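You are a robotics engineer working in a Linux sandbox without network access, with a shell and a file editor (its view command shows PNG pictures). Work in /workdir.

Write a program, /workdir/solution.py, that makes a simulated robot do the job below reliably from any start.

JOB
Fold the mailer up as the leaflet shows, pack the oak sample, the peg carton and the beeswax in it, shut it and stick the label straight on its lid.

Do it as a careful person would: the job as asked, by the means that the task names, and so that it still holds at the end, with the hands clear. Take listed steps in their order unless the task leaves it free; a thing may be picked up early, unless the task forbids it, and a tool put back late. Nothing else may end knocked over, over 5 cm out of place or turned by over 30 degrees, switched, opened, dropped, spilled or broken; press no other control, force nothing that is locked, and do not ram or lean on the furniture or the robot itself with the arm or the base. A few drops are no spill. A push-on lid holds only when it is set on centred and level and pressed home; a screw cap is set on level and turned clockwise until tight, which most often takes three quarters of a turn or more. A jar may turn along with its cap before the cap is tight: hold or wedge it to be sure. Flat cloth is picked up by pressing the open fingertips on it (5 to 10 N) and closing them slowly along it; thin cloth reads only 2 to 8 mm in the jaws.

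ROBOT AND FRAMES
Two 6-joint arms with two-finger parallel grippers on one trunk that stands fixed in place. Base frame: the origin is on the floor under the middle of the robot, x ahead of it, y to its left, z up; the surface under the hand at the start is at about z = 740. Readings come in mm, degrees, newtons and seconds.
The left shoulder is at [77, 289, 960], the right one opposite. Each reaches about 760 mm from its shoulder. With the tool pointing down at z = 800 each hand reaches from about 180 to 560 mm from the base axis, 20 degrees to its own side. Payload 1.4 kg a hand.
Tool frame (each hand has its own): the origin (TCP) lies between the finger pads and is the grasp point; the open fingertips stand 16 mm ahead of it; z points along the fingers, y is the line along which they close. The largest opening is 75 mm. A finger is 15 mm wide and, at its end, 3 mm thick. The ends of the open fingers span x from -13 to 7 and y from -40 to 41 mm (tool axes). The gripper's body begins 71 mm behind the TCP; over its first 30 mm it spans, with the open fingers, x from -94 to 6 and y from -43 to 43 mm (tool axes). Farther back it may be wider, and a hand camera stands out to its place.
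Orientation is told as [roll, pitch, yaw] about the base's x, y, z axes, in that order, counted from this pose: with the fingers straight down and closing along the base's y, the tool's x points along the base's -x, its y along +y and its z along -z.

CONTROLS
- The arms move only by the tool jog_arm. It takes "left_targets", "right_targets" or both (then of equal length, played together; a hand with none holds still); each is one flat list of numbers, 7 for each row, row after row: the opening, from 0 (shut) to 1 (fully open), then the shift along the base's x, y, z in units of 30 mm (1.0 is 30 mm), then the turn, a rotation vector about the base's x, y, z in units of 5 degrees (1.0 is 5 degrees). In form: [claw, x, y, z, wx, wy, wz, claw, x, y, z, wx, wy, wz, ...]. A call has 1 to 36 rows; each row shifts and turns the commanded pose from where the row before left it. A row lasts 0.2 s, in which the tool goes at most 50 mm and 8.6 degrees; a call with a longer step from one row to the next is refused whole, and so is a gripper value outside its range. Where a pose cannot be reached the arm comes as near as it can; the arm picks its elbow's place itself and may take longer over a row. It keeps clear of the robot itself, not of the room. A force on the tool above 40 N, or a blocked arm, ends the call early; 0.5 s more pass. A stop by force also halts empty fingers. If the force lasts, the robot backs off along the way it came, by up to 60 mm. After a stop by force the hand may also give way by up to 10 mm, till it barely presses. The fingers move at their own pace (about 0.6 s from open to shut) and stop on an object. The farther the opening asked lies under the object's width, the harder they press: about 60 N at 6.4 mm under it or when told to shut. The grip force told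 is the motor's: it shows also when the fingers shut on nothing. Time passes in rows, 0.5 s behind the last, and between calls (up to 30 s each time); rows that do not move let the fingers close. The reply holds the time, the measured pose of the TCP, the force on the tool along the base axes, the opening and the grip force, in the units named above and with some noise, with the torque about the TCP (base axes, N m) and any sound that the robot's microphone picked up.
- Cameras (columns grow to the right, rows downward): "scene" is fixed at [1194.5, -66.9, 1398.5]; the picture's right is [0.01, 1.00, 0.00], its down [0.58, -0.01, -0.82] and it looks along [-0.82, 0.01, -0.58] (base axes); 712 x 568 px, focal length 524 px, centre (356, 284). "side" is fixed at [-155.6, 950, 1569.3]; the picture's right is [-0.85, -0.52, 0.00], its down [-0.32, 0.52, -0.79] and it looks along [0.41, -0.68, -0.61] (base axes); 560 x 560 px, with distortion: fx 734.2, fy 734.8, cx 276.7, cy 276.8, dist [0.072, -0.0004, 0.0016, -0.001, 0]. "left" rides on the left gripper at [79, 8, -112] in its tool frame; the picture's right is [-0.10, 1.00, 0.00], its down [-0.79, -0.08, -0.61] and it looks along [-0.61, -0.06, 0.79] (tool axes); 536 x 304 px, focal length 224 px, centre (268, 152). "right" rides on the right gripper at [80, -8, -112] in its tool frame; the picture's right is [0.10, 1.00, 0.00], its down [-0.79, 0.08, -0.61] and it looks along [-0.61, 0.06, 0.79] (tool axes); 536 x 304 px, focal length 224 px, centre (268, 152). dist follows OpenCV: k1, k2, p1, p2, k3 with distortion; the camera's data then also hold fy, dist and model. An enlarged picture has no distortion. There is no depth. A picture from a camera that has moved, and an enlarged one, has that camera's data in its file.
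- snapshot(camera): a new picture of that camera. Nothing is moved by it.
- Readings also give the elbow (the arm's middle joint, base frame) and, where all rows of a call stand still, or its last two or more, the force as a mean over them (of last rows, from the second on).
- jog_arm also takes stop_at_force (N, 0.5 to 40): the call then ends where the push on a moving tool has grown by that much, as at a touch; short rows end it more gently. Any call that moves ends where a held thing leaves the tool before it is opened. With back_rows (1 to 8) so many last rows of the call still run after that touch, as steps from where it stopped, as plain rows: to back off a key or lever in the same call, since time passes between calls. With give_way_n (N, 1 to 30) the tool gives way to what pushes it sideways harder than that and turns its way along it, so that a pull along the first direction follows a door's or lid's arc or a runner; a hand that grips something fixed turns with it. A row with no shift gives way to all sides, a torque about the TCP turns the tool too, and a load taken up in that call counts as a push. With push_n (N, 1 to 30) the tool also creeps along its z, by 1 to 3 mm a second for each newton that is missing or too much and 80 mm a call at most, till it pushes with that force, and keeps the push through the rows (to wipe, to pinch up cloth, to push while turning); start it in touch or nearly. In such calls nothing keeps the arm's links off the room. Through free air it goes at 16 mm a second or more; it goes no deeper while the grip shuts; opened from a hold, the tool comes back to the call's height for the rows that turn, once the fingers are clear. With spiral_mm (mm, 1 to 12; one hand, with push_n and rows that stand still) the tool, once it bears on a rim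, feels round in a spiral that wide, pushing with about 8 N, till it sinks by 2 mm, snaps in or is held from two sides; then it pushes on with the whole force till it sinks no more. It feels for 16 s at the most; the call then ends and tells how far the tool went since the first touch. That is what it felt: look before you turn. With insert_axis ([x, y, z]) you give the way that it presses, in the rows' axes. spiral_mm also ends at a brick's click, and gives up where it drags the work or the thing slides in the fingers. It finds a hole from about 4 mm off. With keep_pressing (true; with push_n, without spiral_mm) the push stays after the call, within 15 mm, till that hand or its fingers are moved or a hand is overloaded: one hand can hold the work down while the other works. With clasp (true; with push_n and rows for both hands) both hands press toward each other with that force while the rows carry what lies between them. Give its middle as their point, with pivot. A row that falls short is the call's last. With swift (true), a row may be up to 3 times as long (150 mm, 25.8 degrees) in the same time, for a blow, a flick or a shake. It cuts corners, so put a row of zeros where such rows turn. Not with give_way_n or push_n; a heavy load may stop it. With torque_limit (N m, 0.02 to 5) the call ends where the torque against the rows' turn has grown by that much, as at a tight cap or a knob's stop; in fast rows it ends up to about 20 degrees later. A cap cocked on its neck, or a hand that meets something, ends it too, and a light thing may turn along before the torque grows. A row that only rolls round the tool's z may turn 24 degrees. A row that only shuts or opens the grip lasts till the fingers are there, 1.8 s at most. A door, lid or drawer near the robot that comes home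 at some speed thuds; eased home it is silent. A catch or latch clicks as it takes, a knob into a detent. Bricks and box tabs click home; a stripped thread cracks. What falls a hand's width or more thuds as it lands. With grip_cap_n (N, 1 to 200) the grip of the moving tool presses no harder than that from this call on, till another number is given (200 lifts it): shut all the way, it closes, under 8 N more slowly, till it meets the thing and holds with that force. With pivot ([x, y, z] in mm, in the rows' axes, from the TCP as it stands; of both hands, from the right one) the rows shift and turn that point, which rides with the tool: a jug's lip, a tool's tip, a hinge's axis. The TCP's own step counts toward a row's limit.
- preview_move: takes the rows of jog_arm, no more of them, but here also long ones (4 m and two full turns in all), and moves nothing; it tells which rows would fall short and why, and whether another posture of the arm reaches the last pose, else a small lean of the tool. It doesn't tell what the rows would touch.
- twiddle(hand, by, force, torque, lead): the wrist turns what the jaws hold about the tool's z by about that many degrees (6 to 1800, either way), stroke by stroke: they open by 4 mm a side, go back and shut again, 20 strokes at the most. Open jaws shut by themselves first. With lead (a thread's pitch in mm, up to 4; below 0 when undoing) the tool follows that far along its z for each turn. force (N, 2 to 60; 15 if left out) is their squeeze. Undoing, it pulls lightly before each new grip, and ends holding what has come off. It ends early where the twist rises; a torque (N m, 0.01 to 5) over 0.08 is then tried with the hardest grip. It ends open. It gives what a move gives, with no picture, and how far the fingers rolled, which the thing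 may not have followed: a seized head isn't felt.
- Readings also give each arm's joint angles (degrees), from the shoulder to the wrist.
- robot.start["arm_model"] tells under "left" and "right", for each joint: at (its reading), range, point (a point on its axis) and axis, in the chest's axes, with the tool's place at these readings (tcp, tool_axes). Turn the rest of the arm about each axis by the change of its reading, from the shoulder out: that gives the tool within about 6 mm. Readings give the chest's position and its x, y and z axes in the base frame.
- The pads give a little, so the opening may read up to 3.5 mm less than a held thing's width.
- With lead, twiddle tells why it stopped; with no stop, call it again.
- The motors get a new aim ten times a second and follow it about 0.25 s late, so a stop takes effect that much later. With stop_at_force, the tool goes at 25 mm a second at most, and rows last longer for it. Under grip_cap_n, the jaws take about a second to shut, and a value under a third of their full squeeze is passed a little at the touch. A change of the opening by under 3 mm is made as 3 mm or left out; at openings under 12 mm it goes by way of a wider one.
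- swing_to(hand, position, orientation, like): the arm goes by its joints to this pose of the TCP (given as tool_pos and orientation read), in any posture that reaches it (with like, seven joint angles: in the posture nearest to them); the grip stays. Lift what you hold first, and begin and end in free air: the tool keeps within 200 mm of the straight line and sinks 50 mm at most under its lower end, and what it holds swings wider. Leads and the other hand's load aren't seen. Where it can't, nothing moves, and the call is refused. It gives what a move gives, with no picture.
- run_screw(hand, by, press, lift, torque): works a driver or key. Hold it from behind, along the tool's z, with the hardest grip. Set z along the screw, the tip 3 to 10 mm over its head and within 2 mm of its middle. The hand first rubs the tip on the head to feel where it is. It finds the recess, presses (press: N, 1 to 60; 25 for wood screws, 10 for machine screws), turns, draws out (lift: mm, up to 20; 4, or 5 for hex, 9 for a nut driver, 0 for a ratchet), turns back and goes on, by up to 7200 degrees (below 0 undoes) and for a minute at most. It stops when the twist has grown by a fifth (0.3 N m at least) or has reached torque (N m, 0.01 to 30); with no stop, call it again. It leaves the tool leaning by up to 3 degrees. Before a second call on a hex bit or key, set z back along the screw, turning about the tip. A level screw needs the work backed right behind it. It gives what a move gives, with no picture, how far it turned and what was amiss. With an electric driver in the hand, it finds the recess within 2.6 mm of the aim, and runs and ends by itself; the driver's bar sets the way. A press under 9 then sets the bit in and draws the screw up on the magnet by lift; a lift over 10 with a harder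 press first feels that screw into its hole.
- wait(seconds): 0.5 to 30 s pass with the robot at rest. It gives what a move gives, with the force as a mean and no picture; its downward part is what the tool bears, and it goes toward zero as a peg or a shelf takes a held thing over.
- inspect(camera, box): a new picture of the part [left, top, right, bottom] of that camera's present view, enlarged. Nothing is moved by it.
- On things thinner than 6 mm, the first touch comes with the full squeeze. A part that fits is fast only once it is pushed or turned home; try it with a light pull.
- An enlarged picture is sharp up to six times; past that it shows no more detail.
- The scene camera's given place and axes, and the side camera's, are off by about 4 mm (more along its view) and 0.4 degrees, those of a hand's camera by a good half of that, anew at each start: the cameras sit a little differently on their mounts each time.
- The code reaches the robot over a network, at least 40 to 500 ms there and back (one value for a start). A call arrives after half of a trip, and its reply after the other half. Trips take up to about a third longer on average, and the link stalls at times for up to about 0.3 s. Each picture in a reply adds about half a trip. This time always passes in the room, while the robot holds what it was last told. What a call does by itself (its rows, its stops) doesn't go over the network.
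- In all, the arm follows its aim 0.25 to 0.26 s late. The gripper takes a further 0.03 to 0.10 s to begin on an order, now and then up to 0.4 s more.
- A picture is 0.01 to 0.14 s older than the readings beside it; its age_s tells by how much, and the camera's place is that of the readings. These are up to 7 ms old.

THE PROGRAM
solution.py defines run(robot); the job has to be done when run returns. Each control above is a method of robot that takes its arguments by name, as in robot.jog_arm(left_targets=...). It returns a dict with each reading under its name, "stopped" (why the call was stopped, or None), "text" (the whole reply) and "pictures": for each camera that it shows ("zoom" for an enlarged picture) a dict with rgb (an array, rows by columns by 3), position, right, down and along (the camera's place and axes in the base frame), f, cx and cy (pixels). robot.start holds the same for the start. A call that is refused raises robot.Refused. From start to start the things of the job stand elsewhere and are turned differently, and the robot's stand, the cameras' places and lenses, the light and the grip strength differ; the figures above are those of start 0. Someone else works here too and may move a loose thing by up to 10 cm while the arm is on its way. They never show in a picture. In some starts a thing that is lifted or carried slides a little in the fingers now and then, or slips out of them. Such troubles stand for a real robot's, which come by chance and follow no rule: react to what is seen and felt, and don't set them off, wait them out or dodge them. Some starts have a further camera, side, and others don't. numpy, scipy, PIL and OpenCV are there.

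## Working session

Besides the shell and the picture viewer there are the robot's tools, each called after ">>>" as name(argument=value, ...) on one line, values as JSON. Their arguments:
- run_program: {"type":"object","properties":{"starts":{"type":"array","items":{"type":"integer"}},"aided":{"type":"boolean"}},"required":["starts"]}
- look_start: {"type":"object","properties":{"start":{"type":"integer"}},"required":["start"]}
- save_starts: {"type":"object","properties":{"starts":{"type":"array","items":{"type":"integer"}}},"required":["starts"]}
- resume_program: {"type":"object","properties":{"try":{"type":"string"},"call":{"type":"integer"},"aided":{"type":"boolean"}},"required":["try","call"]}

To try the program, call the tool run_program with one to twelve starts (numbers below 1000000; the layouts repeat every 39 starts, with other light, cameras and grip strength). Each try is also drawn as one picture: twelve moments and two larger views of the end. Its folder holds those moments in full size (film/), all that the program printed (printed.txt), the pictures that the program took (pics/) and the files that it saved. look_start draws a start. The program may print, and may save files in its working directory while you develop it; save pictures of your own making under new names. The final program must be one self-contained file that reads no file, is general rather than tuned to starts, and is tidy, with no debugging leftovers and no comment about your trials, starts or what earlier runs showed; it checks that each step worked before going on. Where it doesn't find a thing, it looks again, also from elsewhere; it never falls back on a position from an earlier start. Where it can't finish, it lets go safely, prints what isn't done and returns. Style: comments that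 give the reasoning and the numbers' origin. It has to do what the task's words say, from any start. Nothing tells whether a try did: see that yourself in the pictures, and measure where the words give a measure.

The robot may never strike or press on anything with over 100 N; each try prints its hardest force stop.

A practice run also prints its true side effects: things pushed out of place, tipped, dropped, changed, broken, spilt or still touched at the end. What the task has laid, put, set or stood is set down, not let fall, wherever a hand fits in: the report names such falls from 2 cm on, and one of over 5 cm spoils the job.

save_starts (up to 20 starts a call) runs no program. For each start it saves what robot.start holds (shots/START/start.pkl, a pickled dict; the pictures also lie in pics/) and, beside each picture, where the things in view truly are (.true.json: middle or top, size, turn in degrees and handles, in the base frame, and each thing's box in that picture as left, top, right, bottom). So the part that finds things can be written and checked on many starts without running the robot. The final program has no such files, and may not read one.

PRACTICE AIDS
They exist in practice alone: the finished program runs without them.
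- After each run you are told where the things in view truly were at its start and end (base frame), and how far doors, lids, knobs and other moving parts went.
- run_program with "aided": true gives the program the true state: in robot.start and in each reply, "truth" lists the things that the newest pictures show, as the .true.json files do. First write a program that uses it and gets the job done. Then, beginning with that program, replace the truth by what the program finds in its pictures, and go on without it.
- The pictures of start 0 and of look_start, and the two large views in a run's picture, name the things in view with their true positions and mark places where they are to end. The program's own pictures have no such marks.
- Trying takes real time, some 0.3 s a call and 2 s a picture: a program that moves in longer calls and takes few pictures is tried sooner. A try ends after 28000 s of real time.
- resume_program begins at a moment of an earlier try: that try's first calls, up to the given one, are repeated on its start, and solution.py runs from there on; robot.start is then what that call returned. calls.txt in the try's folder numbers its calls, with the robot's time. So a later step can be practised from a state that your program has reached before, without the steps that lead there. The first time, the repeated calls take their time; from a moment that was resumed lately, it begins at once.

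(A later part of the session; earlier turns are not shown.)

```bash
cd /workdir; cat src/f_find.py src/g_room.py
```

```text
# ---------------------------------------------------------------- finding things

SIDE = {"left": 1, "right": -1}
WIDE_REACHES = (30, 30, 20, 20, 12, 8, 5, 3, 2, 2)


def flat(points):
    return np.asarray(points)[..., 0] + 1j * np.asarray(points)[..., 1]


def solid(places, z):
    return np.stack(np.broadcast_arrays(np.real(places), np.imag(places), z), -1)


def bearing(z):
    return np.degrees(np.angle(z))


def heading(degrees):
    return np.exp(1j * np.radians(degrees))


def grid(middle, half_x, half_y, cell):
    return middle + np.arange(-half_x, half_x + 0.1, cell)[:, None] + 1j * np.arange(-half_y, half_y + 0.1, cell)


def ramp(x, zero, one):
    return np.clip((x - zero) / (one - zero), 0, 1)


CELL = 4
TABLE_GRID = grid(500, 400, 720, CELL)


def sample(view, image, places, z):
    """What an image of a view shows of places at the height z; not a number where it shows nothing of them."""
    points = solid(places, z)
    pixels = view.project(points)
    pixels[view.depth(points) < 30] = -9
    values = pick(image, pixels)
    values[pick(np.float32(view.hidden), pixels) > 0] = np.nan
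    return values


def tones(view):
    """The logarithms of brightness, red over green and green over blue, each counted from the table's own."""
    red, green, blue = np.log(cv2.GaussianBlur(view.rgb, (0, 0), 0.7) + 3).transpose(2, 0, 1)
    image = np.dstack([green, red - green, green - blue])
    seen = sample(view, image, grid(450, 200, 500, 10), TABLE).reshape(-1, 3)
    wood = seen[(np.abs(seen[:, 1] - 0.22) < 0.17) & (seen[:, 2] > 0.12) & (seen[:, 1] + seen[:, 2] > 0.25)]
    return (image - (np.median(wood, 0) if len(wood) > 30 else np.nan)).transpose(2, 0, 1)


def mosaic(views, looks, places, z, sharpness=2):
    """The mean of a look over all views, at places; near and steep views count most. Returns their number, too."""
    total, weights, count = 0, 1e-9, 0
    for view in views:
        values = sample(view, np.float32(looks(*view.tones)), places, z)
        rise = view.camera[2, 3] - z
        weight = (view.f[0] * rise / (np.abs(places - flat(view.camera[:3, 3])) ** 2 + rise ** 2)) ** sharpness
        seen = np.isfinite(values)
        total, weights, count = total + np.nan_to_num(values) * weight, weights + weight * seen, count + seen
    return np.float32(total / weights), count


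# Sheen takes redness and yellowness from the table in the ratio 0.6, so red - 0.6 yellow is a hue.
def looks_like_table(light, red, yellow):
    return ramp(np.abs(red), 0.08, 0.05) * ramp(np.abs(yellow), 0.13, 0.08) * ramp(light, -1.1, -0.8)


def looks_like_card(light, red, yellow):
    return ramp(red + yellow, -0.7, -0.9) * ramp(yellow, -0.3, -0.45)


def looks_like_paper(light, red, yellow):
    return ramp(light, -0.7, -0.2) * ramp(yellow, -0.06, -0.14) * ramp(red + yellow, -0.9, -0.7)


def looks_like_oak(light, red, yellow):
    return ramp(red - 0.6 * yellow, 0.02, 0.07) * ramp(light, 0.1, -0.1) - 2 * ramp(red, 0.2, 0.35)


def looks_like_carton(light, red, yellow):
    return ramp(red, 0.2, 0.35) * 1.3 + 0.7 * looks_like_paper(light, red, yellow)


def looks_like_wax(light, red, yellow):
    return ramp(red - 0.6 * yellow, -0.06, -0.18) * ramp(yellow, -0.3, -0.18)


def looks_like_label(light, red, yellow):
    return 0.7 * looks_like_paper(light, red, yellow) + 0.5 * ramp(light, -1.2, -0.3)


class Thing:
    """Something with a known outline: its size, its corners' radius and its look, and where it was last found."""

    def __init__(self, name, size, corner, looks, level):
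        self.name, self.size, self.corner, self.looks, self.level = name, np.array(size), corner, looks, level
        self.place, self.yaw = None, 0.0

    def frame(self):
        return shift(self.place.real, self.place.imag, TABLE) @ spin(Z, self.yaw)

    def beyond(self, places, place, yaw):
        """How far outside of the outline places are."""
        local = (places - place) / heading(yaw)
        x, y = np.abs(local.real) - self.size[0] / 2 + self.corner, np.abs(local.imag) - self.size[1] / 2 + self.corner
        return np.hypot(np.maximum(x, 0), np.maximum(y, 0)) + np.minimum(np.maximum(x, y), 0) - self.corner

    def pattern(self, places, place, yaw, blur):
        """Weights that give 1 for a look that is 1 inside of the outline and 0 round it."""
        beyond = self.beyond(places, place, yaw)
        weights = -beyond * np.exp(-(beyond / blur) ** 2 / 2)
        return np.float32(np.where(beyond < 0, weights / weights[beyond < 0].sum(), -weights / weights[beyond >= 0].sum()))

    def seek(self, views, places=TABLE_GRID, allowed=1):
        """The best match on a grid of places: its score, place and yaw."""
        image = mosaic(views, self.looks, places, TABLE + self.level, 1)[0]
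        found = []
        for yaw in range(0, 180 if self.corner < 20 else 1, 9):
            scores = cv2.filter2D(image, -1, self.pattern(grid(0, 76, 76, CELL), 0, yaw, 8)) * allowed
            found.append((scores.max(), yaw, places.flat[scores.argmax()]))
        score, yaw, place = max(found, key=lambda match: match[0])
        places = grid(place, 80, 80, 1.25)
        image = mosaic(views, self.looks, places, TABLE + self.level)[0]
        x, y, yaw = minimize(lambda p: -np.sum(image * self.pattern(places, p[0] + 1j * p[1], p[2], 2.5 if self.level > 70 else 5)),
                             (place.real, place.imag, yaw), method="Nelder-Mead", options=dict(
                                 initial_simplex=np.r_[np.zeros((1, 3)), 3 * np.eye(3)] + (place.real, place.imag, yaw),
                                 xatol=0.1, fatol=1e-3)).x
        return score, x + 1j * y, yaw


def seek_blank(views):
    """Slides and turns the flat blank's outline over the blue that the views show. Returns its share, x, y and yaw."""
    places = grid(400, 552, 648, 6)
    red, _, blue = np.moveaxis([sample(view, view.rgb, places, TABLE + CARD) for view in views], -1, 0)
    votes = np.float32(np.tanh((blue > 1.45 * red + 3).sum(0) - (red > 1.2 * blue + 3).sum(0)))
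    found = []
    for yaw in range(-180, 180, 4):
        inside = np.float32(owner_at(solid(grid(0, 342, 342, 6) / heading(yaw), 0)) > 0)
        pattern = 2 * inside - cv2.dilate(inside, np.ones((9, 9)))
        _, top, _, (j, i) = cv2.minMaxLoc(cv2.matchTemplate(votes, pattern, cv2.TM_CCORR))
        found.append((top / np.abs(pattern).sum(), places[i + 57, j + 57].real, places[i + 57, j + 57].imag, yaw))
    return max(found)


def the_goods():
    return [Thing("oak sample", (95, 52, 16), 0, looks_like_oak, 8), Thing("peg carton", (85, 50, 16), 0, looks_like_carton, 8),
            Thing("beeswax", (54, 54, 17), 27, looks_like_wax, 9)]


def the_label():
    return Thing("label", (76, 100, 0), 0, looks_like_label, 75)


class Finder(Worker):
    def overhead(self, hand, x, y, z, camera, lean):
        """A pose told in the base frame for the left hand; the right one mirrors it."""
        return aim((x, y * SIDE[hand], z), camera * SIDE[hand], (lean[0], lean[1] * SIDE[hand]), OPEN)

    def explore(self):
        world = self.world
        views = [self.view(name, picture) for name, picture in self.robot.start["pictures"].items()]
        self.fixed = [view.name for view in views if view.name not in HANDS]
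        share, *lie = seek_blank(views)
        self.say('blank', share, lie)
        world.reset(world.at["mailer"], lie, (25, 25, 8))
        world.fit([view for view in views if view.name not in HANDS], WIDE_REACHES)
        for hand in HANDS:
            world.fit([view for view in views if view.name == hand], WIDE_REACHES)
        for k, spot in enumerate(((310, 400, 920, 180, (-3, 0)), (380, 480, 900, 105, (0, 0)), (440, 270, 900, 160, (-12, 0)), (300, 170, 920, 180, (-3, 0)), (420, 200, 890, 55, (0, 0)))):
            self.go(**{hand: [self.overhead(hand, *spot)] for hand in HANDS})
            new = [self.view(name) for name in HANDS + tuple(self.fixed) * (k == 0)]
            self.say('seen', world.fit(new, WIDE_REACHES[2:]))
            views += new
        x, y = np.clip(world.floor()[:2, 3], (330, -70), (430, 50))
        for u, v, z, camera, lean in ((130, -30, 110, 130, (-12, 25)), (130, 20, 110, 90, (0, 5)), (120, 0, 100, 90, (-5, 22))):
            self.go(**{hand: [self.overhead(hand, x + v, u + y * SIDE[hand], TABLE + z, camera, lean)] for hand in HANDS})
            new = [self.view(name) for name in HANDS]
            self.say('seen', world.fit(new, WIDE_REACHES[3:]))
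            views += new
        return views


# ---------------------------------------------------------------- room for the arms

def strung(*corners):
    """Points about 12 mm apart along a line through the corners."""
    corners = np.array(corners, float)
    return np.vstack([np.linspace(a, b, int(np.linalg.norm(b - a) / 12) + 2)[:-1] for a, b in zip(corners, corners[1:])])


def box_edges(xs, ys, zs):
    return np.vstack([strung(*[(xs[i], ys[j], z) for i, j in ((0, 0), (0, 1), (1, 1), (1, 0), (0, 0))]) for z in zs])


def thinned(points, cell):
    return np.unique(np.round(points / cell), axis=0, return_index=True)[1]


# The hand's edges in tool axes, from the task's figures and the pictures; a finger's y counts from its pad.
FINGER = strung((7, 0, -62), (7, 0, 16), (7, 4, 16), (7, 8, -10), (7, 28, -62), (-60, 28, -62), (-98, 10, -62), (-98, 0, -45),
                (-56, 0, -27), (-33, 0, -10), (-8.5, 0, 16), (-8.5, 4, 16), (-15, 8, -10), (-60, 28, -62))
PALM = np.vstack([box_edges((-94, 6), (-43, 43), (-62, -101)), box_edges((64, 96), (-22, 22), (-98, -130)),
                  strung((6, 0, -105), (64, 0, -105))])
# Balls that fill the wrist (2), its motor (4) and the forearm (7).
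ARM_RADII = np.array([33] * 2 + [37] * 4 + [40] * 7)
CROSSBAR = np.eye(4), (-60, -430, 800), (150, 430, 865)


def hand_points(tools, widths):
    """Points on the hand for each of its poses, and how far behind the fingertips each is."""
    finger = FINGER + np.multiply.outer(np.broadcast_to(widths, len(tools)), Y / 2)[:, None]
    points = np.hstack([finger, finger * (1, -1, 1), np.broadcast_to(PALM, (len(tools), *PALM.shape))])
    return points @ tools[:, :3, :3].transpose(0, 2, 1) + tools[:, None, :3, 3], 16 - points[0, :, 2]


def postures(hand, tools):
    """Joint angles and the arm's balls for many poses at once. The lengths are those of robot.start["arm_model"]:
    shoulder, upper arm and forearm work in one upright plane, which also holds the wrist's middle."""
    def dot(a, b):
        return (a * b).sum(-1)

    def normal(a):
        return a / np.linalg.norm(a, axis=-1, keepdims=True)

    def angle(y, x):
        return np.degrees(np.arctan2(y, x))

    s, fingers = SIDE[hand], tools[:, :3, 2]
    shoulder, wrist = np.array([60, 300 * s, 960]), tools[:, :3, :3] @ (-44, 0, -166) + tools[:, :3, 3]
    out = normal((wrist - shoulder) * (1, 1, 0))
    across = np.cross(Z, out)
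    link = normal(fingers - dot(fingers, across)[:, None] * across)
    motor, knuckle = np.cross(across, link), wrist - 74 * link
    r, z = dot(knuckle - shoulder, out) - 20, knuckle[:, 2] - shoulder[2]
    stretch = (r ** 2 + z ** 2 - 264 ** 2 - 252 ** 2) / (2 * 264 * 252)
    bend = np.degrees(np.arccos(np.clip(stretch, -1, 1)))
    upper = angle(r, z) - angle(252 * sin(bend), 264 + 252 * cos(bend))
    q = np.c_[-s * angle(out[:, 1], out[:, 0]), upper, bend + 13.8 - 600 * np.maximum(stretch - 1, 0),
              (angle(dot(link, out), link[:, 2]) - upper - bend + 166.2) % 360 - 180,
              np.degrees(np.arccos(-s * dot(fingers, across))),
              -s * angle(dot(np.cross(motor, tools[:, :3, 0]), fingers), dot(motor, tools[:, :3, 0]))]
    elbow = shoulder + out * (20 + 264 * sin(upper))[:, None] + Z * 264 * cos(upper)[:, None]
    balls = [wrist + 35 * fingers, wrist] + [wrist + motor * d for d in (-68, -35, 35, 68)]
    return q, np.stack(balls + [knuckle + (elbow - knuckle) * share for share in np.linspace(0, 1, 7)], 1)


def outside(points, frame, low, high):
    """How far points are from a box; below 0 within it."""
    local = apply(inverse(frame), points)
    beyond = np.maximum(low - local, local - high)
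    return np.linalg.norm(np.maximum(beyond, 0), axis=-1) + np.minimum(beyond.max(-1), 0)


def arms_apart(left, right):
    """The least distance between the arms, each given as poses and widths."""
    parts = []
    for hand, (tools, widths) in zip(HANDS, (left, right)):
        points = hand_points(tools, widths)[0][:, ::4]
        parts.append((np.hstack([points, postures(hand, tools)[1]]) - (400, 0, 900), np.r_[np.full(points.shape[1], 5), ARM_RADII]))
    (a, a_radii), (b, b_radii) = parts
    squares = (a * a).sum(2)[:, :, None] + (b * b).sum(2)[:, None] - 2 * a @ b.transpose(0, 2, 1)
    return (np.sqrt(np.maximum(squares, 0)) - a_radii[:, None] - b_radii).min((1, 2))


class Plan:
    """Signed distances on the table's grid from an area; above 0 outside of it."""

    def __init__(self, area):
        inner, outer = (cv2.distanceTransform(np.uint8(part), cv2.DIST_L2, 5) for part in (area, ~area))
        self.distance = CELL * np.clip(outer - inner, -999, 999)

    def __call__(self, places):
        cells = (places - TABLE_GRID[0, 0]) / CELL + 0.5 + 0.5j
        return self.distance[tuple(np.clip(part, 0, n - 1).astype(int) for part, n in zip((cells.real, cells.imag), TABLE_GRID.shape))]


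class Room:
    """What the arms and the card have to keep clear of."""

    def __init__(self, views, floor):
        self.wood = mosaic(views, looks_like_table, TABLE_GRID, TABLE + 1, 0)[0]
        self.blank = Plan(owner_at(apply(inverse(floor), solid(TABLE_GRID, TABLE))) > 0)(TABLE_GRID) < 14
        # The table stands square to the robot. Some views take the floor for wood, but far fewer than the table.
        def stretch(shares, middle):
            runs = np.cumsum(np.convolve(shares, np.ones(3) / 3, "same") < 0.55)
            return np.nonzero(runs == runs[middle])[0][[0, -1]]

        right, left = stretch(np.percentile(np.maximum(self.wood, self.blank)[50:125], 65, 0), 180)
        near = stretch([np.percentile(np.r_[row[~covered], 1], 65) for row, covered in
                        zip(self.wood[:, right:left], self.blank[:, right:left])], 80)[0]
        table = np.zeros(TABLE_GRID.shape, bool)
        table[near + 1:, right + 1:left + 1] = True
        self.off_table = Plan(table)
        self.goods, self.label = the_goods(), the_label()

    def map_the_rest(self):
        """What else stands on the table counts as tall. A place is bare if a quarter of the views sees wood there,
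        for the others may look at something before it."""
        rest = (self.off_table(TABLE_GRID) < -20) & (self.wood < 0.25) & ~self.blank
        for frame, low, high in self.feeder() + self.boxes(self.goods):
            rest &= outside(solid(TABLE_GRID, TABLE + 1), frame, low, high) > 28
        self.off_rest = Plan(cv2.morphologyEx(np.uint8(rest), cv2.MORPH_OPEN, np.ones((13, 13))) > 0)

    def feeder(self):
        """The feeder's block and the end of the label that stands out, as measured from the label's middle."""
        return [(self.label.frame(), (-60, -27, -50), (60, 91, 75)), (self.label.frame(), (-38, -50, 71), (38, 0, 75))]

    def boxes(self, goods):
        return [(good.frame(), good.size * (-0.5, -0.5, -3), good.size * (0.5, 0.5, 1)) for good in goods]

    def clearance(self, points, boxes):
        # The leaflet leans away from the robot by 28 degrees and is 270 mm high.
        height = points[..., 2] - TABLE
        rest = np.maximum(0.9 * self.off_rest(flat(points) - 0.5 * height) - 4, height - 275)
        return np.min([rest] + [outside(points, *box) for box in boxes], 0)


def arm_margins(world, room, hand, tools):
    """For each pose, how well the joints stay in range and the arm keeps clear; 1 is enough, 0 is at the limit.
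    The elbow stays bent by 25 degrees, since the stretched arm is unsteady."""
    q, balls = postures(hand, tools)
    low, high = (world.chains[hand].limits + world.x[world.at[hand, "joints"], None]).T
    low[2] = 25
    return np.array([np.minimum(q - low, high - q).min(1) / 8,
                     (room.clearance(balls, room.feeder()) - ARM_RADII).min(1) / 15,
                     (outside(balls, *CROSSBAR) - ARM_RADII).min(1) / 25])
```

```bash
cd /workdir; cat src/i_push.py src/j_fold.py
```

```text
# ---------------------------------------------------------------- pushing the blank to where it can be worked on
# Places on the table are complex numbers here (x + iy); a lie is the blank's place and its turn, of length 1.

# Where the blank's friction acts and its radius of gyration, from the area of its panels.
FRICTION_MIDDLE, FRICTION_RADIUS = 50j, 165.0
# Edges that a fingertip can push on, with their inward normals; the last three rise with the lid.
PUSH_SITES = [(236, -1), (207 + 54j, -1j), (207 - 54j, 1j), (45 - 127.5j, 1j), (144 - 86j, -1),
              (144 + 86j, -1), (141 + 197j, -1), (131 + 117.5j, -0.47 - 0.88j)]
RUN_UP = 19.0


def pushed(site, force, travel):
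    """The blank's shift and turn, in its own frame, while a fingertip that sticks at `site` travels so far."""
    rate = (np.conj(site - FRICTION_MIDDLE) * force).imag / FRICTION_RADIUS ** 2 + 1e-9
    turn = np.exp(1j * rate * travel / np.abs(force + 1j * rate * (site - FRICTION_MIDDLE)))
    return (force - 1j * rate * FRICTION_MIDDLE) * (turn - 1) / (1j * rate), turn


def apart(place, turn, goals):
    """How far each lie is from the nearest of the goals."""
    middles = [p + r * FRICTION_MIDDLE for p, r in ((place, turn), goals)]
    return np.hypot(np.abs(middles[0][..., None] - middles[1]),
                    FRICTION_RADIUS * np.angle(turn[..., None] / goals[1])).min(-1)


class OldRoom:
    """How far each place on the table is from the nearest of some outlines, each widened by its own margin."""

    def __init__(self, outlines):
        self.distance = np.full((300, 500), 999, np.float32)
        for outline, margin in outlines:
            free = np.ones((300, 500), np.uint8)
            cv2.fillPoly(free, [np.round(np.c_[outline.imag / 4 + 250, outline.real / 4]).astype(np.int32)], 0)
            signed = cv2.distanceTransform(free, cv2.DIST_L2, 5) - cv2.distanceTransform(1 - free, cv2.DIST_L2, 5)
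            self.distance = np.minimum(self.distance, 4 * signed - margin)

    def __call__(self, z):
        return self.distance[np.clip(z.real / 4 + 0.5, 0, 299).astype(int), np.clip(z.imag / 4 + 250.5, 0, 499).astype(int)]


class Pusher(Finder):
    def lie(self):
        x, y, yaw = self.world.x[self.world.at["mailer"]]
        return np.array([x + 1j * y]), np.array([heading(yaw)])

    def footprint(self):
        """Points on the blank's outline, seen from above, that are low enough to meet the feeder."""
        frames = np.array(list(panel_frames(np.eye(4), self.world.angles()).values()))[EDGE_PANEL]
        points = (np.einsum("nij,nj->ni", frames[:, :3, :3], EDGE_POINT) + frames[:, :3, 3])[EDGE_CUT]
        return flat(points[points[:, 2] < 85][::7])

    def reach(self, hand, z):
        """By how many mm an upright hand's place on the table is within its reach and clear of the crossbar."""
        distance = np.abs(z - flat(self.arms[hand].chain.points[0]))
        return np.min([505 - distance, distance - 215, z.real - 232, SIDE[hand] * z.imag + 90], 0)

    def next_push(self, goals, within):
        """The first push of the shortest series that a beam search finds toward one of the goals."""
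        sites = PUSH_SITES[:5] if self.angle("back") > 5 else PUSH_SITES
        sites = sites + [(-np.conj(site), -np.conj(normal)) for site, normal in sites]
        pushes = np.array([(site, normal, normal * heading(slant), travel) for site, normal in sites
                           for slant in (-18, 0, 18) for travel in (10, 18, 28, 40, 54, 70, 88, 108)])
        site, normal, force, travel = pushes.T
        for_blank, for_hand = Room(self.outlines(8, 12)), Room(self.outlines(32, 65))
        outline = self.footprint()
        place, turn = self.lie()
        # What is too near already may stay so, but get no nearer.
        least = min(for_blank(place + turn * outline).min() - 1, 0)
        first, best = None, (np.inf, None)
        for depth in range(7):
            p, r = place[:, None], turn[:, None]
            lies = [(p + r * step, r * spun) for step, spun in (pushed(site, force, travel.real * k) for k in (0.5, 1))]
            tips = np.array([p + r * (site - RUN_UP * normal)] + [p2 + r2 * (site - 7 * normal) for p2, r2 in lies])
            fine = (np.max([self.reach(hand, tips).min(0) for hand in HANDS], 0) > 0) & (for_hand(tips).min(0) > 0)
            parent, action = np.nonzero(fine & (lies[1][0].real > 255))
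            fine = np.min([for_blank(p2[parent, action, None] + r2[parent, action, None] * outline).min(1)
                           for p2, r2 in lies], 0) >= least
            parent, action = parent[fine], action[fine]
            if len(parent) == 0:
                break
            place, turn = (part[parent, action] for part in lies[1])
            left = apart(place, turn, goals)
            # Of series that end alike, the one whose first push gains most is the least hurt by a surprise.
            first = np.c_[action, left] if first is None else first[parent]
            cost = np.maximum(left, 0.7 * within) + 0.12 * first[:, 1]
            order = np.argsort(cost)
            if cost[order[0]] + 0.7 * within * depth < best[0]:
                best = cost[order[0]] + 0.7 * within * depth, int(first[order[0], 0])
            if left[order[0]] < 0.7 * within:
                break
            cells = np.round(np.c_[place.real, place.imag, np.angle(turn) * FRICTION_RADIUS][order] / 14)
            kept = order[np.sort(np.unique(cells, axis=0, return_index=True)[1])[:120]]
            place, turn, first = place[kept], turn[kept], first[kept]
        if best[1] is None:
            raise Hindered("no edge of the blank can be pushed")
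        return pushes[best[1]]

    def push_blank(self, site, normal, force, travel):
        (place,), (turn,) = self.lie()
        step, spun = pushed(site, force, np.linspace(0, travel.real, 5))
        tips = place + turn * np.r_[site - RUN_UP * normal, step + spun * (site - 7 * normal)]
        hand = max(HANDS, key=lambda hand: self.reach(hand, tips).min())
        # The camera points outward, as far as the wrist turns; the 4 degrees of lean keep the tip from riding up.
        arm_bearing = SIDE[hand] * bearing(tips.mean() - flat(self.arms[hand].chain.points[0]))
        camera, lean = SIDE[hand] * max(90, arm_bearing + 80), 4 * turn * normal
        ways = np.gradient(tips) / np.abs(np.gradient(tips))
        path = [touch((tip.real, tip.imag, TABLE), -Z, camera, (lean.real, lean.imag), 0,
                      (2.5 * way.real, 2.5 * way.imag, -2)) for tip, way in zip(tips, ways)]
        start = path[0].but(force=NOTHING)
        self.stand_by(OTHER[hand])
        self.go(**{hand: [start.moved(shift(z=95)), start.moved(shift(z=5))]}, within=2.5)
        self.push(50, 1, **{hand: [start.but(force=-3 * Z)]})
        self.push(60, 1, **{hand: path[1:]})
        back = path[-1].but(force=NOTHING).moved(shift(-6 * ways[-1].real, -6 * ways[-1].imag, 3))
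        self.go(**{hand: [back, back.moved(shift(z=110))]})
        place, turn = place + turn * step[-1], turn * spun[-1]
        self.world.reset(self.world.at["mailer"], (place.real, place.imag, bearing(turn)), (3, 3, 1))
        self.say(f'push {hand} {site} {force:.1f} {travel.real} -> {place:.0f} {bearing(turn):.0f}')
        self.survey((), 12 + travel.real / 3, (hand, "scene"))

    def bring(self, goals, within=14):
        """Pushes the blank till it lies near one of the goals (x, y, yaw)."""
        goals = flat(goals), heading(np.array(goals)[:, 2])
        for _ in range(24):
            if apart(*self.lie(), goals)[0] < within:
                return
            self.push_blank(*self.next_push(goals, within))
        raise Hindered("the blank could not be pushed to a place where it can be folded")

    def stand_by(self, *hands):
        """Takes hands up and out to their own sides."""
        paths = {}
        for hand in hands:
            now, aside = self.arms[hand].aim.but(force=NOTHING), aim((330, 330 * SIDE[hand], 880), 120 * SIDE[hand], (0, 15 * SIDE[hand]), OPEN)
            if np.abs(between(now.tool, aside.tool)).max() > 1:
                paths[hand] = [now.moved(shift(z=max(860 - now.tool[2, 3], 0))), aside]
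        if paths:
            self.go(**paths)


# ---------------------------------------------------------------- folding

TOWARD = {"back": 1, "front": -1}


# A point on the cut edge of each panel that has to come up off the table.
EDGES = {"back ear": (144, 88), "front ear": (144, -88), "outer": (235.3, 0)}


class Folder(Pusher):
    def pad(self, hand, crease, angle, overlap, along=0.0, across=0.0):
        """The outer finger's pad on the cut edge of an ear or side flap; from 35 degrees on it slips down behind it."""
        frame = self.panel(hand, "right " + crease, {"right " + crease: angle})
        lean = np.interp(angle, (10, 60), (18 if crease == "outer" else 8, 27))
        overlap = np.interp(angle, (35, 70), (overlap, 10))
        return hooked(frame, EDGES[crease], -X, -90, (lean, 0), (0, -16, 16.3), overlap, along, across, 32)

    def take_edge(self, hand, ear):
        """Brings the pad to bear on the edge, as low as the table lets it. Returns how far it reaches under the edge."""
        rest = self.angle(f"{hand} {ear}")
        overlap = np.clip(apply(self.panel(hand, "right " + ear), (*EDGES[ear], 0))[2], 0, 10)
        on = self.pad(hand, ear, rest, overlap)
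        clear, down = on.moved(shift(overlap / 2 - 0.5)).but(40), -3 * Z * (overlap < 10)
        self.move(hand, clear.moved(shift(z=5)), speed=80, within=1)
        self.press(hand, clear.but(force=down), speed=30, rest=1)
        self.press(hand, on.but(force=down / 3 - 3.5 * X), speed=30, rest=1); self.show("edge", hand)
        return rest, overlap

    def fold_ear(self, hand, ear):
        """Folds an ear flat on its wall, from where it springs back upright. The pad's friction lifts a flat edge only
        till it pops over, at some 20 degrees; but the crease then keeps it a few mm up, and the pad gets a better hold."""
        name = f"{hand} {ear}"
        self.hold(OTHER[hand], *(((70, 37), 0, (30, -2)) if ear == "back ear" else ((76, -39), 0, (33, 2))))
        over = self.pad(hand, ear, 0, 0).but(40).moved(shift(4, 0, 25))
        self.move(hand, over.moved(shift(z=85)))
        for _ in range(10):
            self.move(hand, over)
            self.survey({name: (0, 30)}, 1)
            rest, overlap = self.take_edge(hand, ear)
            top = 174 if overlap > 2.8 else 24
            path = [self.pad(hand, ear, a, overlap, np.interp(a, (30, 75), (3.5, 0)), 1.2) for a in steps(rest, top, 10)[1:]]
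            self.press(hand, *path[:2], speed=50)
            self.press(hand, *path[2:], *[self.pad(hand, ear, top, 10, 0, 4)] * (top > 90), speed=70, rest=1); self.show("top", hand)
            if top < 90:
                self.move(hand, path[-1].but(40, NOTHING).moved(shift(14, 0, 5)))
                self.world.expect(name, rest + 3, 4)
                continue
            back = [self.pad(hand, ear, a, 10) for a in steps(top, 82, 25)]
            self.press(hand, *back, back[-1].moved(shift(15)), speed=170)
            self.move(hand, over.moved(shift(25, 0, 60)))
            self.world.expect(name, 93, 4)
            self.survey({name: (0, 100)})
            if self.angle(name) > 80:
                self.park(hand)
                return self.let_go(OTHER[hand])
        raise Hindered(f"the {name} did not come up")

    def crease_flap(self, hand):
        """A side flap is too stiff for the pad's friction. The other hand lifts the blank by the ear next to it, so
        that the pad gets well under the flap's edge, and sets it down again."""
        other, ear = OTHER[hand], self.angle(f"{hand} front ear")

        def holding(angle, height=0.0, force=0.0):
            jaws = aim(apply(hinge("left front ear", angle), (-133, -100, CARD / 2)), -90, (angle - 90, 0), 0, -force * Z, (0, 0, 10))
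            # The blank tips about its far corner, the line from the wing to the tuck flap, 377 mm from the ear.
            return jaws.moved(spin(unit((-71, 84, 0)), np.degrees(height / 377), (141, 214, 0)))

        self.stand_by(hand)
        self.pinch(other, holding(104).moved(shift(0.8 * (ear - 104))), 200)
        self.press(other, holding(112), holding(112, 40, -1), speed=80, rest=1); self.show("lifted", other)
        on = self.pad(hand, "outer", 17, 13).moved(shift(5))
        self.move(hand, on.but(44).moved(shift(6, 0, 50)), on.but(44).moved(shift(6)), within=2)
        self.press(hand, on.but(force=-3 * X), speed=40, rest=1); self.show("edge", hand)
        self.play({other: self.placed(other, [holding(112), holding(112, 0, 8)]),
                   hand: self.placed(hand, [self.pad(hand, "outer", 22, 13, 3, 1.2)])}, 50, 1); self.show("down", hand, other)
        self.press(hand, *[self.pad(hand, "outer", a, 13, np.interp(a, (30, 75), (3, 0)), 1.2) for a in steps(22, 60, 10)[1:]], speed=70, rest=1)
        self.show("top", hand, other)
        back = [self.pad(hand, "outer", a, 13) for a in steps(60, 20)]
        self.press(hand, *back, back[-1].but(44).moved(shift(8)), speed=120)
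        self.stand_by(hand)
        self.press(other, holding(102, 0, 4), speed=100)
        self.unpinch(other)
        self.park(hand)
        self.world.expect(f"{hand} outer", 24, 4)
        self.survey({f"{hand} outer": (0, 40), f"{hand} front ear": (80, 105)}, 8)

    def pinching(self, wall, angle, lean, width=0.0, press=0.0, turn=0.0):
        """The jaws round the corner of an ear; they push toward the wall's crease (`press`) and round it (`turn`)."""
        s = TOWARD[wall]
        point = apply(hinge(wall, angle), (88.5, s * 106, 44.5))
        radius = unit((point - (0, s * 59, CARD / 2)) * (0, 1, 1))
        return aim(point, -90, (0, lean), width, turn * np.cross(s * X, radius) - press * radius, (0, 0, 10))

    def pinch(self, hand, around, grip):
        around = around.but(34, NOTHING)
        self.move(hand, around.moved(shift(0, -20, 70)), around, within=2)
        self.press(hand, around.but(0), rest=9, grip_cap_n=grip); self.show("pinched", hand)

    def unpinch(self, hand):
        loose = self.own(hand).but(force=NOTHING)
        self.press(hand, loose, speed=100)
        self.press(hand, loose.but(30), rest=2, grip_cap_n=200)
        tip = apply(loose.tool, (0, 0, 16))
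        away = max(np.degrees(np.arcsin(-loose.tool[1, 2])), 0)
        self.move(hand, loose.but(30).moved(shift(0, -30, 40) @ spin(X, away, tip)))
        self.park(hand)

    def raise_front(self, hand):
        """Sets the front wall upright by its ear. The lid leaves no room to turn the hand with it, so the ear turns
        between jaws that barely press."""
        rest = self.angle("front")

        def pinching(angle):
            turn = np.interp(angle, (rest - 10, 10 + 1.8 * rest), (0, 5.5))
            return self.pinching("front", angle, np.interp(angle, (rest, 91), (-24, -12)), 0, 0, turn)

        self.pinch(hand, pinching(rest), 4)
        self.press(hand, *[pinching(a) for a in steps(rest, 95, 10)], speed=60); self.show("front", hand)
        self.press(hand, pinching(95).moved(shift(z=-6)).but(force=-12 * Z), rest=1); self.show("up", hand)
        self.world.expect("front", 90, 3)

    def stroke(self, hand, wall, last, lean):
        """Turns a wall on to `last` degrees by a firm grip on its ear, taken with the given lean, and keeps hold of it.
        The hand turns with the wall and presses down beside the crease, so that the blank needs no other hold."""
        first, s = self.angle(wall), TOWARD[wall]

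        def turned(angle, force, torque=300.0):
            tool = self.pinching(wall, first, lean).moved(hinge(wall, angle - first)).tool
            return Aim(tool, 0, -force * Z, apply(inverse(tool), (88.5, s * (59 - torque / force), 0)))

        self.pinch(hand, self.pinching(wall, first, lean), 200)
        if self.arms[OTHER[hand]].aim.width == 0:
            self.press(hand, turned(first, 4, 150), speed=60)
            self.unpinch(OTHER[hand])
        self.press(hand, *[turned(a, np.interp(a, (30, 90), (4, 10))) for a in steps(first, last, 8)[1:]], speed=50, rest=1)
        self.show(f"{wall} {last}", hand)
        self.world.expect(wall, last - 1, 2)
        self.survey({wall: (last - 15, last + 5)}, 8)

    def crease_front(self):
        self.stroke("right", "front", 33, -5)
        self.stroke("left", "front", 70, -16)
        self.stroke("right", "front", 94, -20)
        self.unpinch("right")
        self.world.expect("front", 45, 4)
        self.survey({"front": (20, 70)}, 6)

    def bend_lid_back(self, hand):
        def pushing(angle, force):
            frame = self.panel(hand, "lid", {"lid": angle})
            return touch(apply(frame, (68, 215, CARD)), -frame[:3, 2], -34, (16, -26), 0, -force * frame[:3, 2])

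        near = pushing(0, 0).moved(shift(y=-20))
        self.move(hand, near.moved(shift(60, -30, 20)), near)
        self.press(hand, *[pushing(a, 2) for a in steps(0, -66)], speed=80, rest=1); self.show("bent", hand, OTHER[hand])
        self.press(hand, *[pushing(a, 0) for a in steps(-66, -15)], near, near.moved(shift(60, -30, 0)), speed=170)
        self.park(hand)
        self.world.expect("lid", -32, 4)
        self.survey({"lid": (-50, 5), "back": (50, 70)}, 6)

    def astride(self, tilt, force=0.0, height=66.7):
        """The open fingers on the top edges of both ears, or with a tilt on the back one alone."""
        level = aim((88.5, 0, height), 0, (20, 0), 65, at=(-0.7, 0, 16.3))
        tilted = level.moved(spin(-X, tilt, (0, 35, height)))
        return Aim(tilted.tool, 65, -force * Z, (-0.7, -35 if tilt else -3, 16.3))

    def close_walls(self, hand):
        other = OTHER[hand]
        down = self.astride(9)
        self.move(other, down.moved(shift(20, -10, 50)), down.moved(shift(z=8)), within=1.5)
        self.press(other, down, self.astride(9, 16), speed=40, rest=1); self.show("landed", other)
        self.unpinch(hand); self.show("alone", other)
        self.survey({"back": (60, 95), "lid": (-60, 0)}, 4)
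        self.raise_front(hand)
        self.press(other, self.astride(0, 22), speed=30, rest=1); self.show("both", other)
        self.unpinch(hand); self.show("alone", other)
        self.survey({"back": (60, 95), "front": (40, 95), "lid": (-60, 0)}, 4)

    def rolled(self, hand, outer, top, inner):
        return self.panel(hand, "right inner", {"right outer": outer, "right top": top, "right inner": inner})

    def roll_side(self, hand):
        def pushing(outer, top, inner, force):
            frame = self.rolled(hand, outer, top, inner)
            lean = blend(top + inner, (0, 66, 90, 180), (24, 20, 20, 0), (-6, -18, -18, -8))
            point = apply(frame, (np.interp(inner, (0, 90), (221, 211)), -19, 0))
            width = OPEN if top < 90 else (np.interp(inner, (60, 90), (101, 96)) - point[0]) / cos(lean[0])
            return touch(point, frame[:3, 2], -90, lean, width, force * frame[:3, 2], 1)

        def lifting(outer, force):
            width = np.interp(outer, (45, 90), (10, OPEN))
            return hooked(self.rolled(hand, outer, 0, 0), (235.3, -12), -X, -90, (24, -6), (0, width / 2 + 4.5, 16.3), 14,
                          force * np.interp(outer, (40, 75), (1.5, 0)), force, width)

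        rest = self.angle(hand + " outer")
        near = lifting(rest, 0).moved(shift(8))
        self.move(hand, near.moved(shift(10, 0, 40)), near, within=2)
        self.press(hand, *[lifting(a, np.interp(a, (rest, 85), (0.5, 1.3))) for a in steps(rest, 90)], speed=70); self.show("upright", hand)
        self.press(hand, *[pushing(90, a, 0, 2.5) for a in steps(15, 90)], speed=70); self.show("level", hand)
        self.press(hand, *[pushing(90, 90, a, 3) for a in steps(0, 45, 10)[1:]], speed=50); self.show("45", hand)
        self.press(hand, *[pushing(90, 90, a, np.interp(a, (45, 80), (3, 0))) for a in steps(45, 72, 10)[1:]], speed=50); self.show("72", hand)
        # The tabs scrape on the floor. Rolling the squeezing hand outward draws the inner wall up by the 2 mm they need.
        for lean, grip in ((0, 18), (13, 25), (13, 200), (0, 200), (18, 200), (0, 200)):
            self.press(hand, aim((88.5, -19, 29), -90, (lean, -8), 0, -3 * Z), rest=4, grip_cap_n=grip); self.show(f"pinched {lean}", hand)
            if self.arms[hand].width < 11:
                break
        self.require(self.arms[hand].width < 11, f"the {hand} inner wall did not go down")
        shut = aim((89.7, -19, 29), -90, (0, -8), 32)
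        self.press(hand, shut, rest=3, grip_cap_n=200); self.show("opened", hand)
        self.move(hand, shut.moved(shift(0, -15, 70)))
        for crease in ("outer", "top", "inner"):
            self.world.expect(f"{hand} {crease}", 90, 0.5)
        self.survey((), 3)
        down = aim((87, 0, 72), -90, (0, -8), 0)
        self.move(hand, down.moved(shift(z=25)), down.moved(shift(z=7)), within=1.5)
        self.press(hand, down.but(force=-13 * Z), speed=30, rest=2); self.show("home", hand)
        self.let_go(hand)

    def hold_side(self, hand):
        on = self.astride(0, 0, 73)
        self.move(hand, on.moved(shift(z=35)), on.moved(shift(z=7)), within=2)
        self.press(hand, on, self.astride(0, 20, 73), speed=60); self.show("holds", hand)
```

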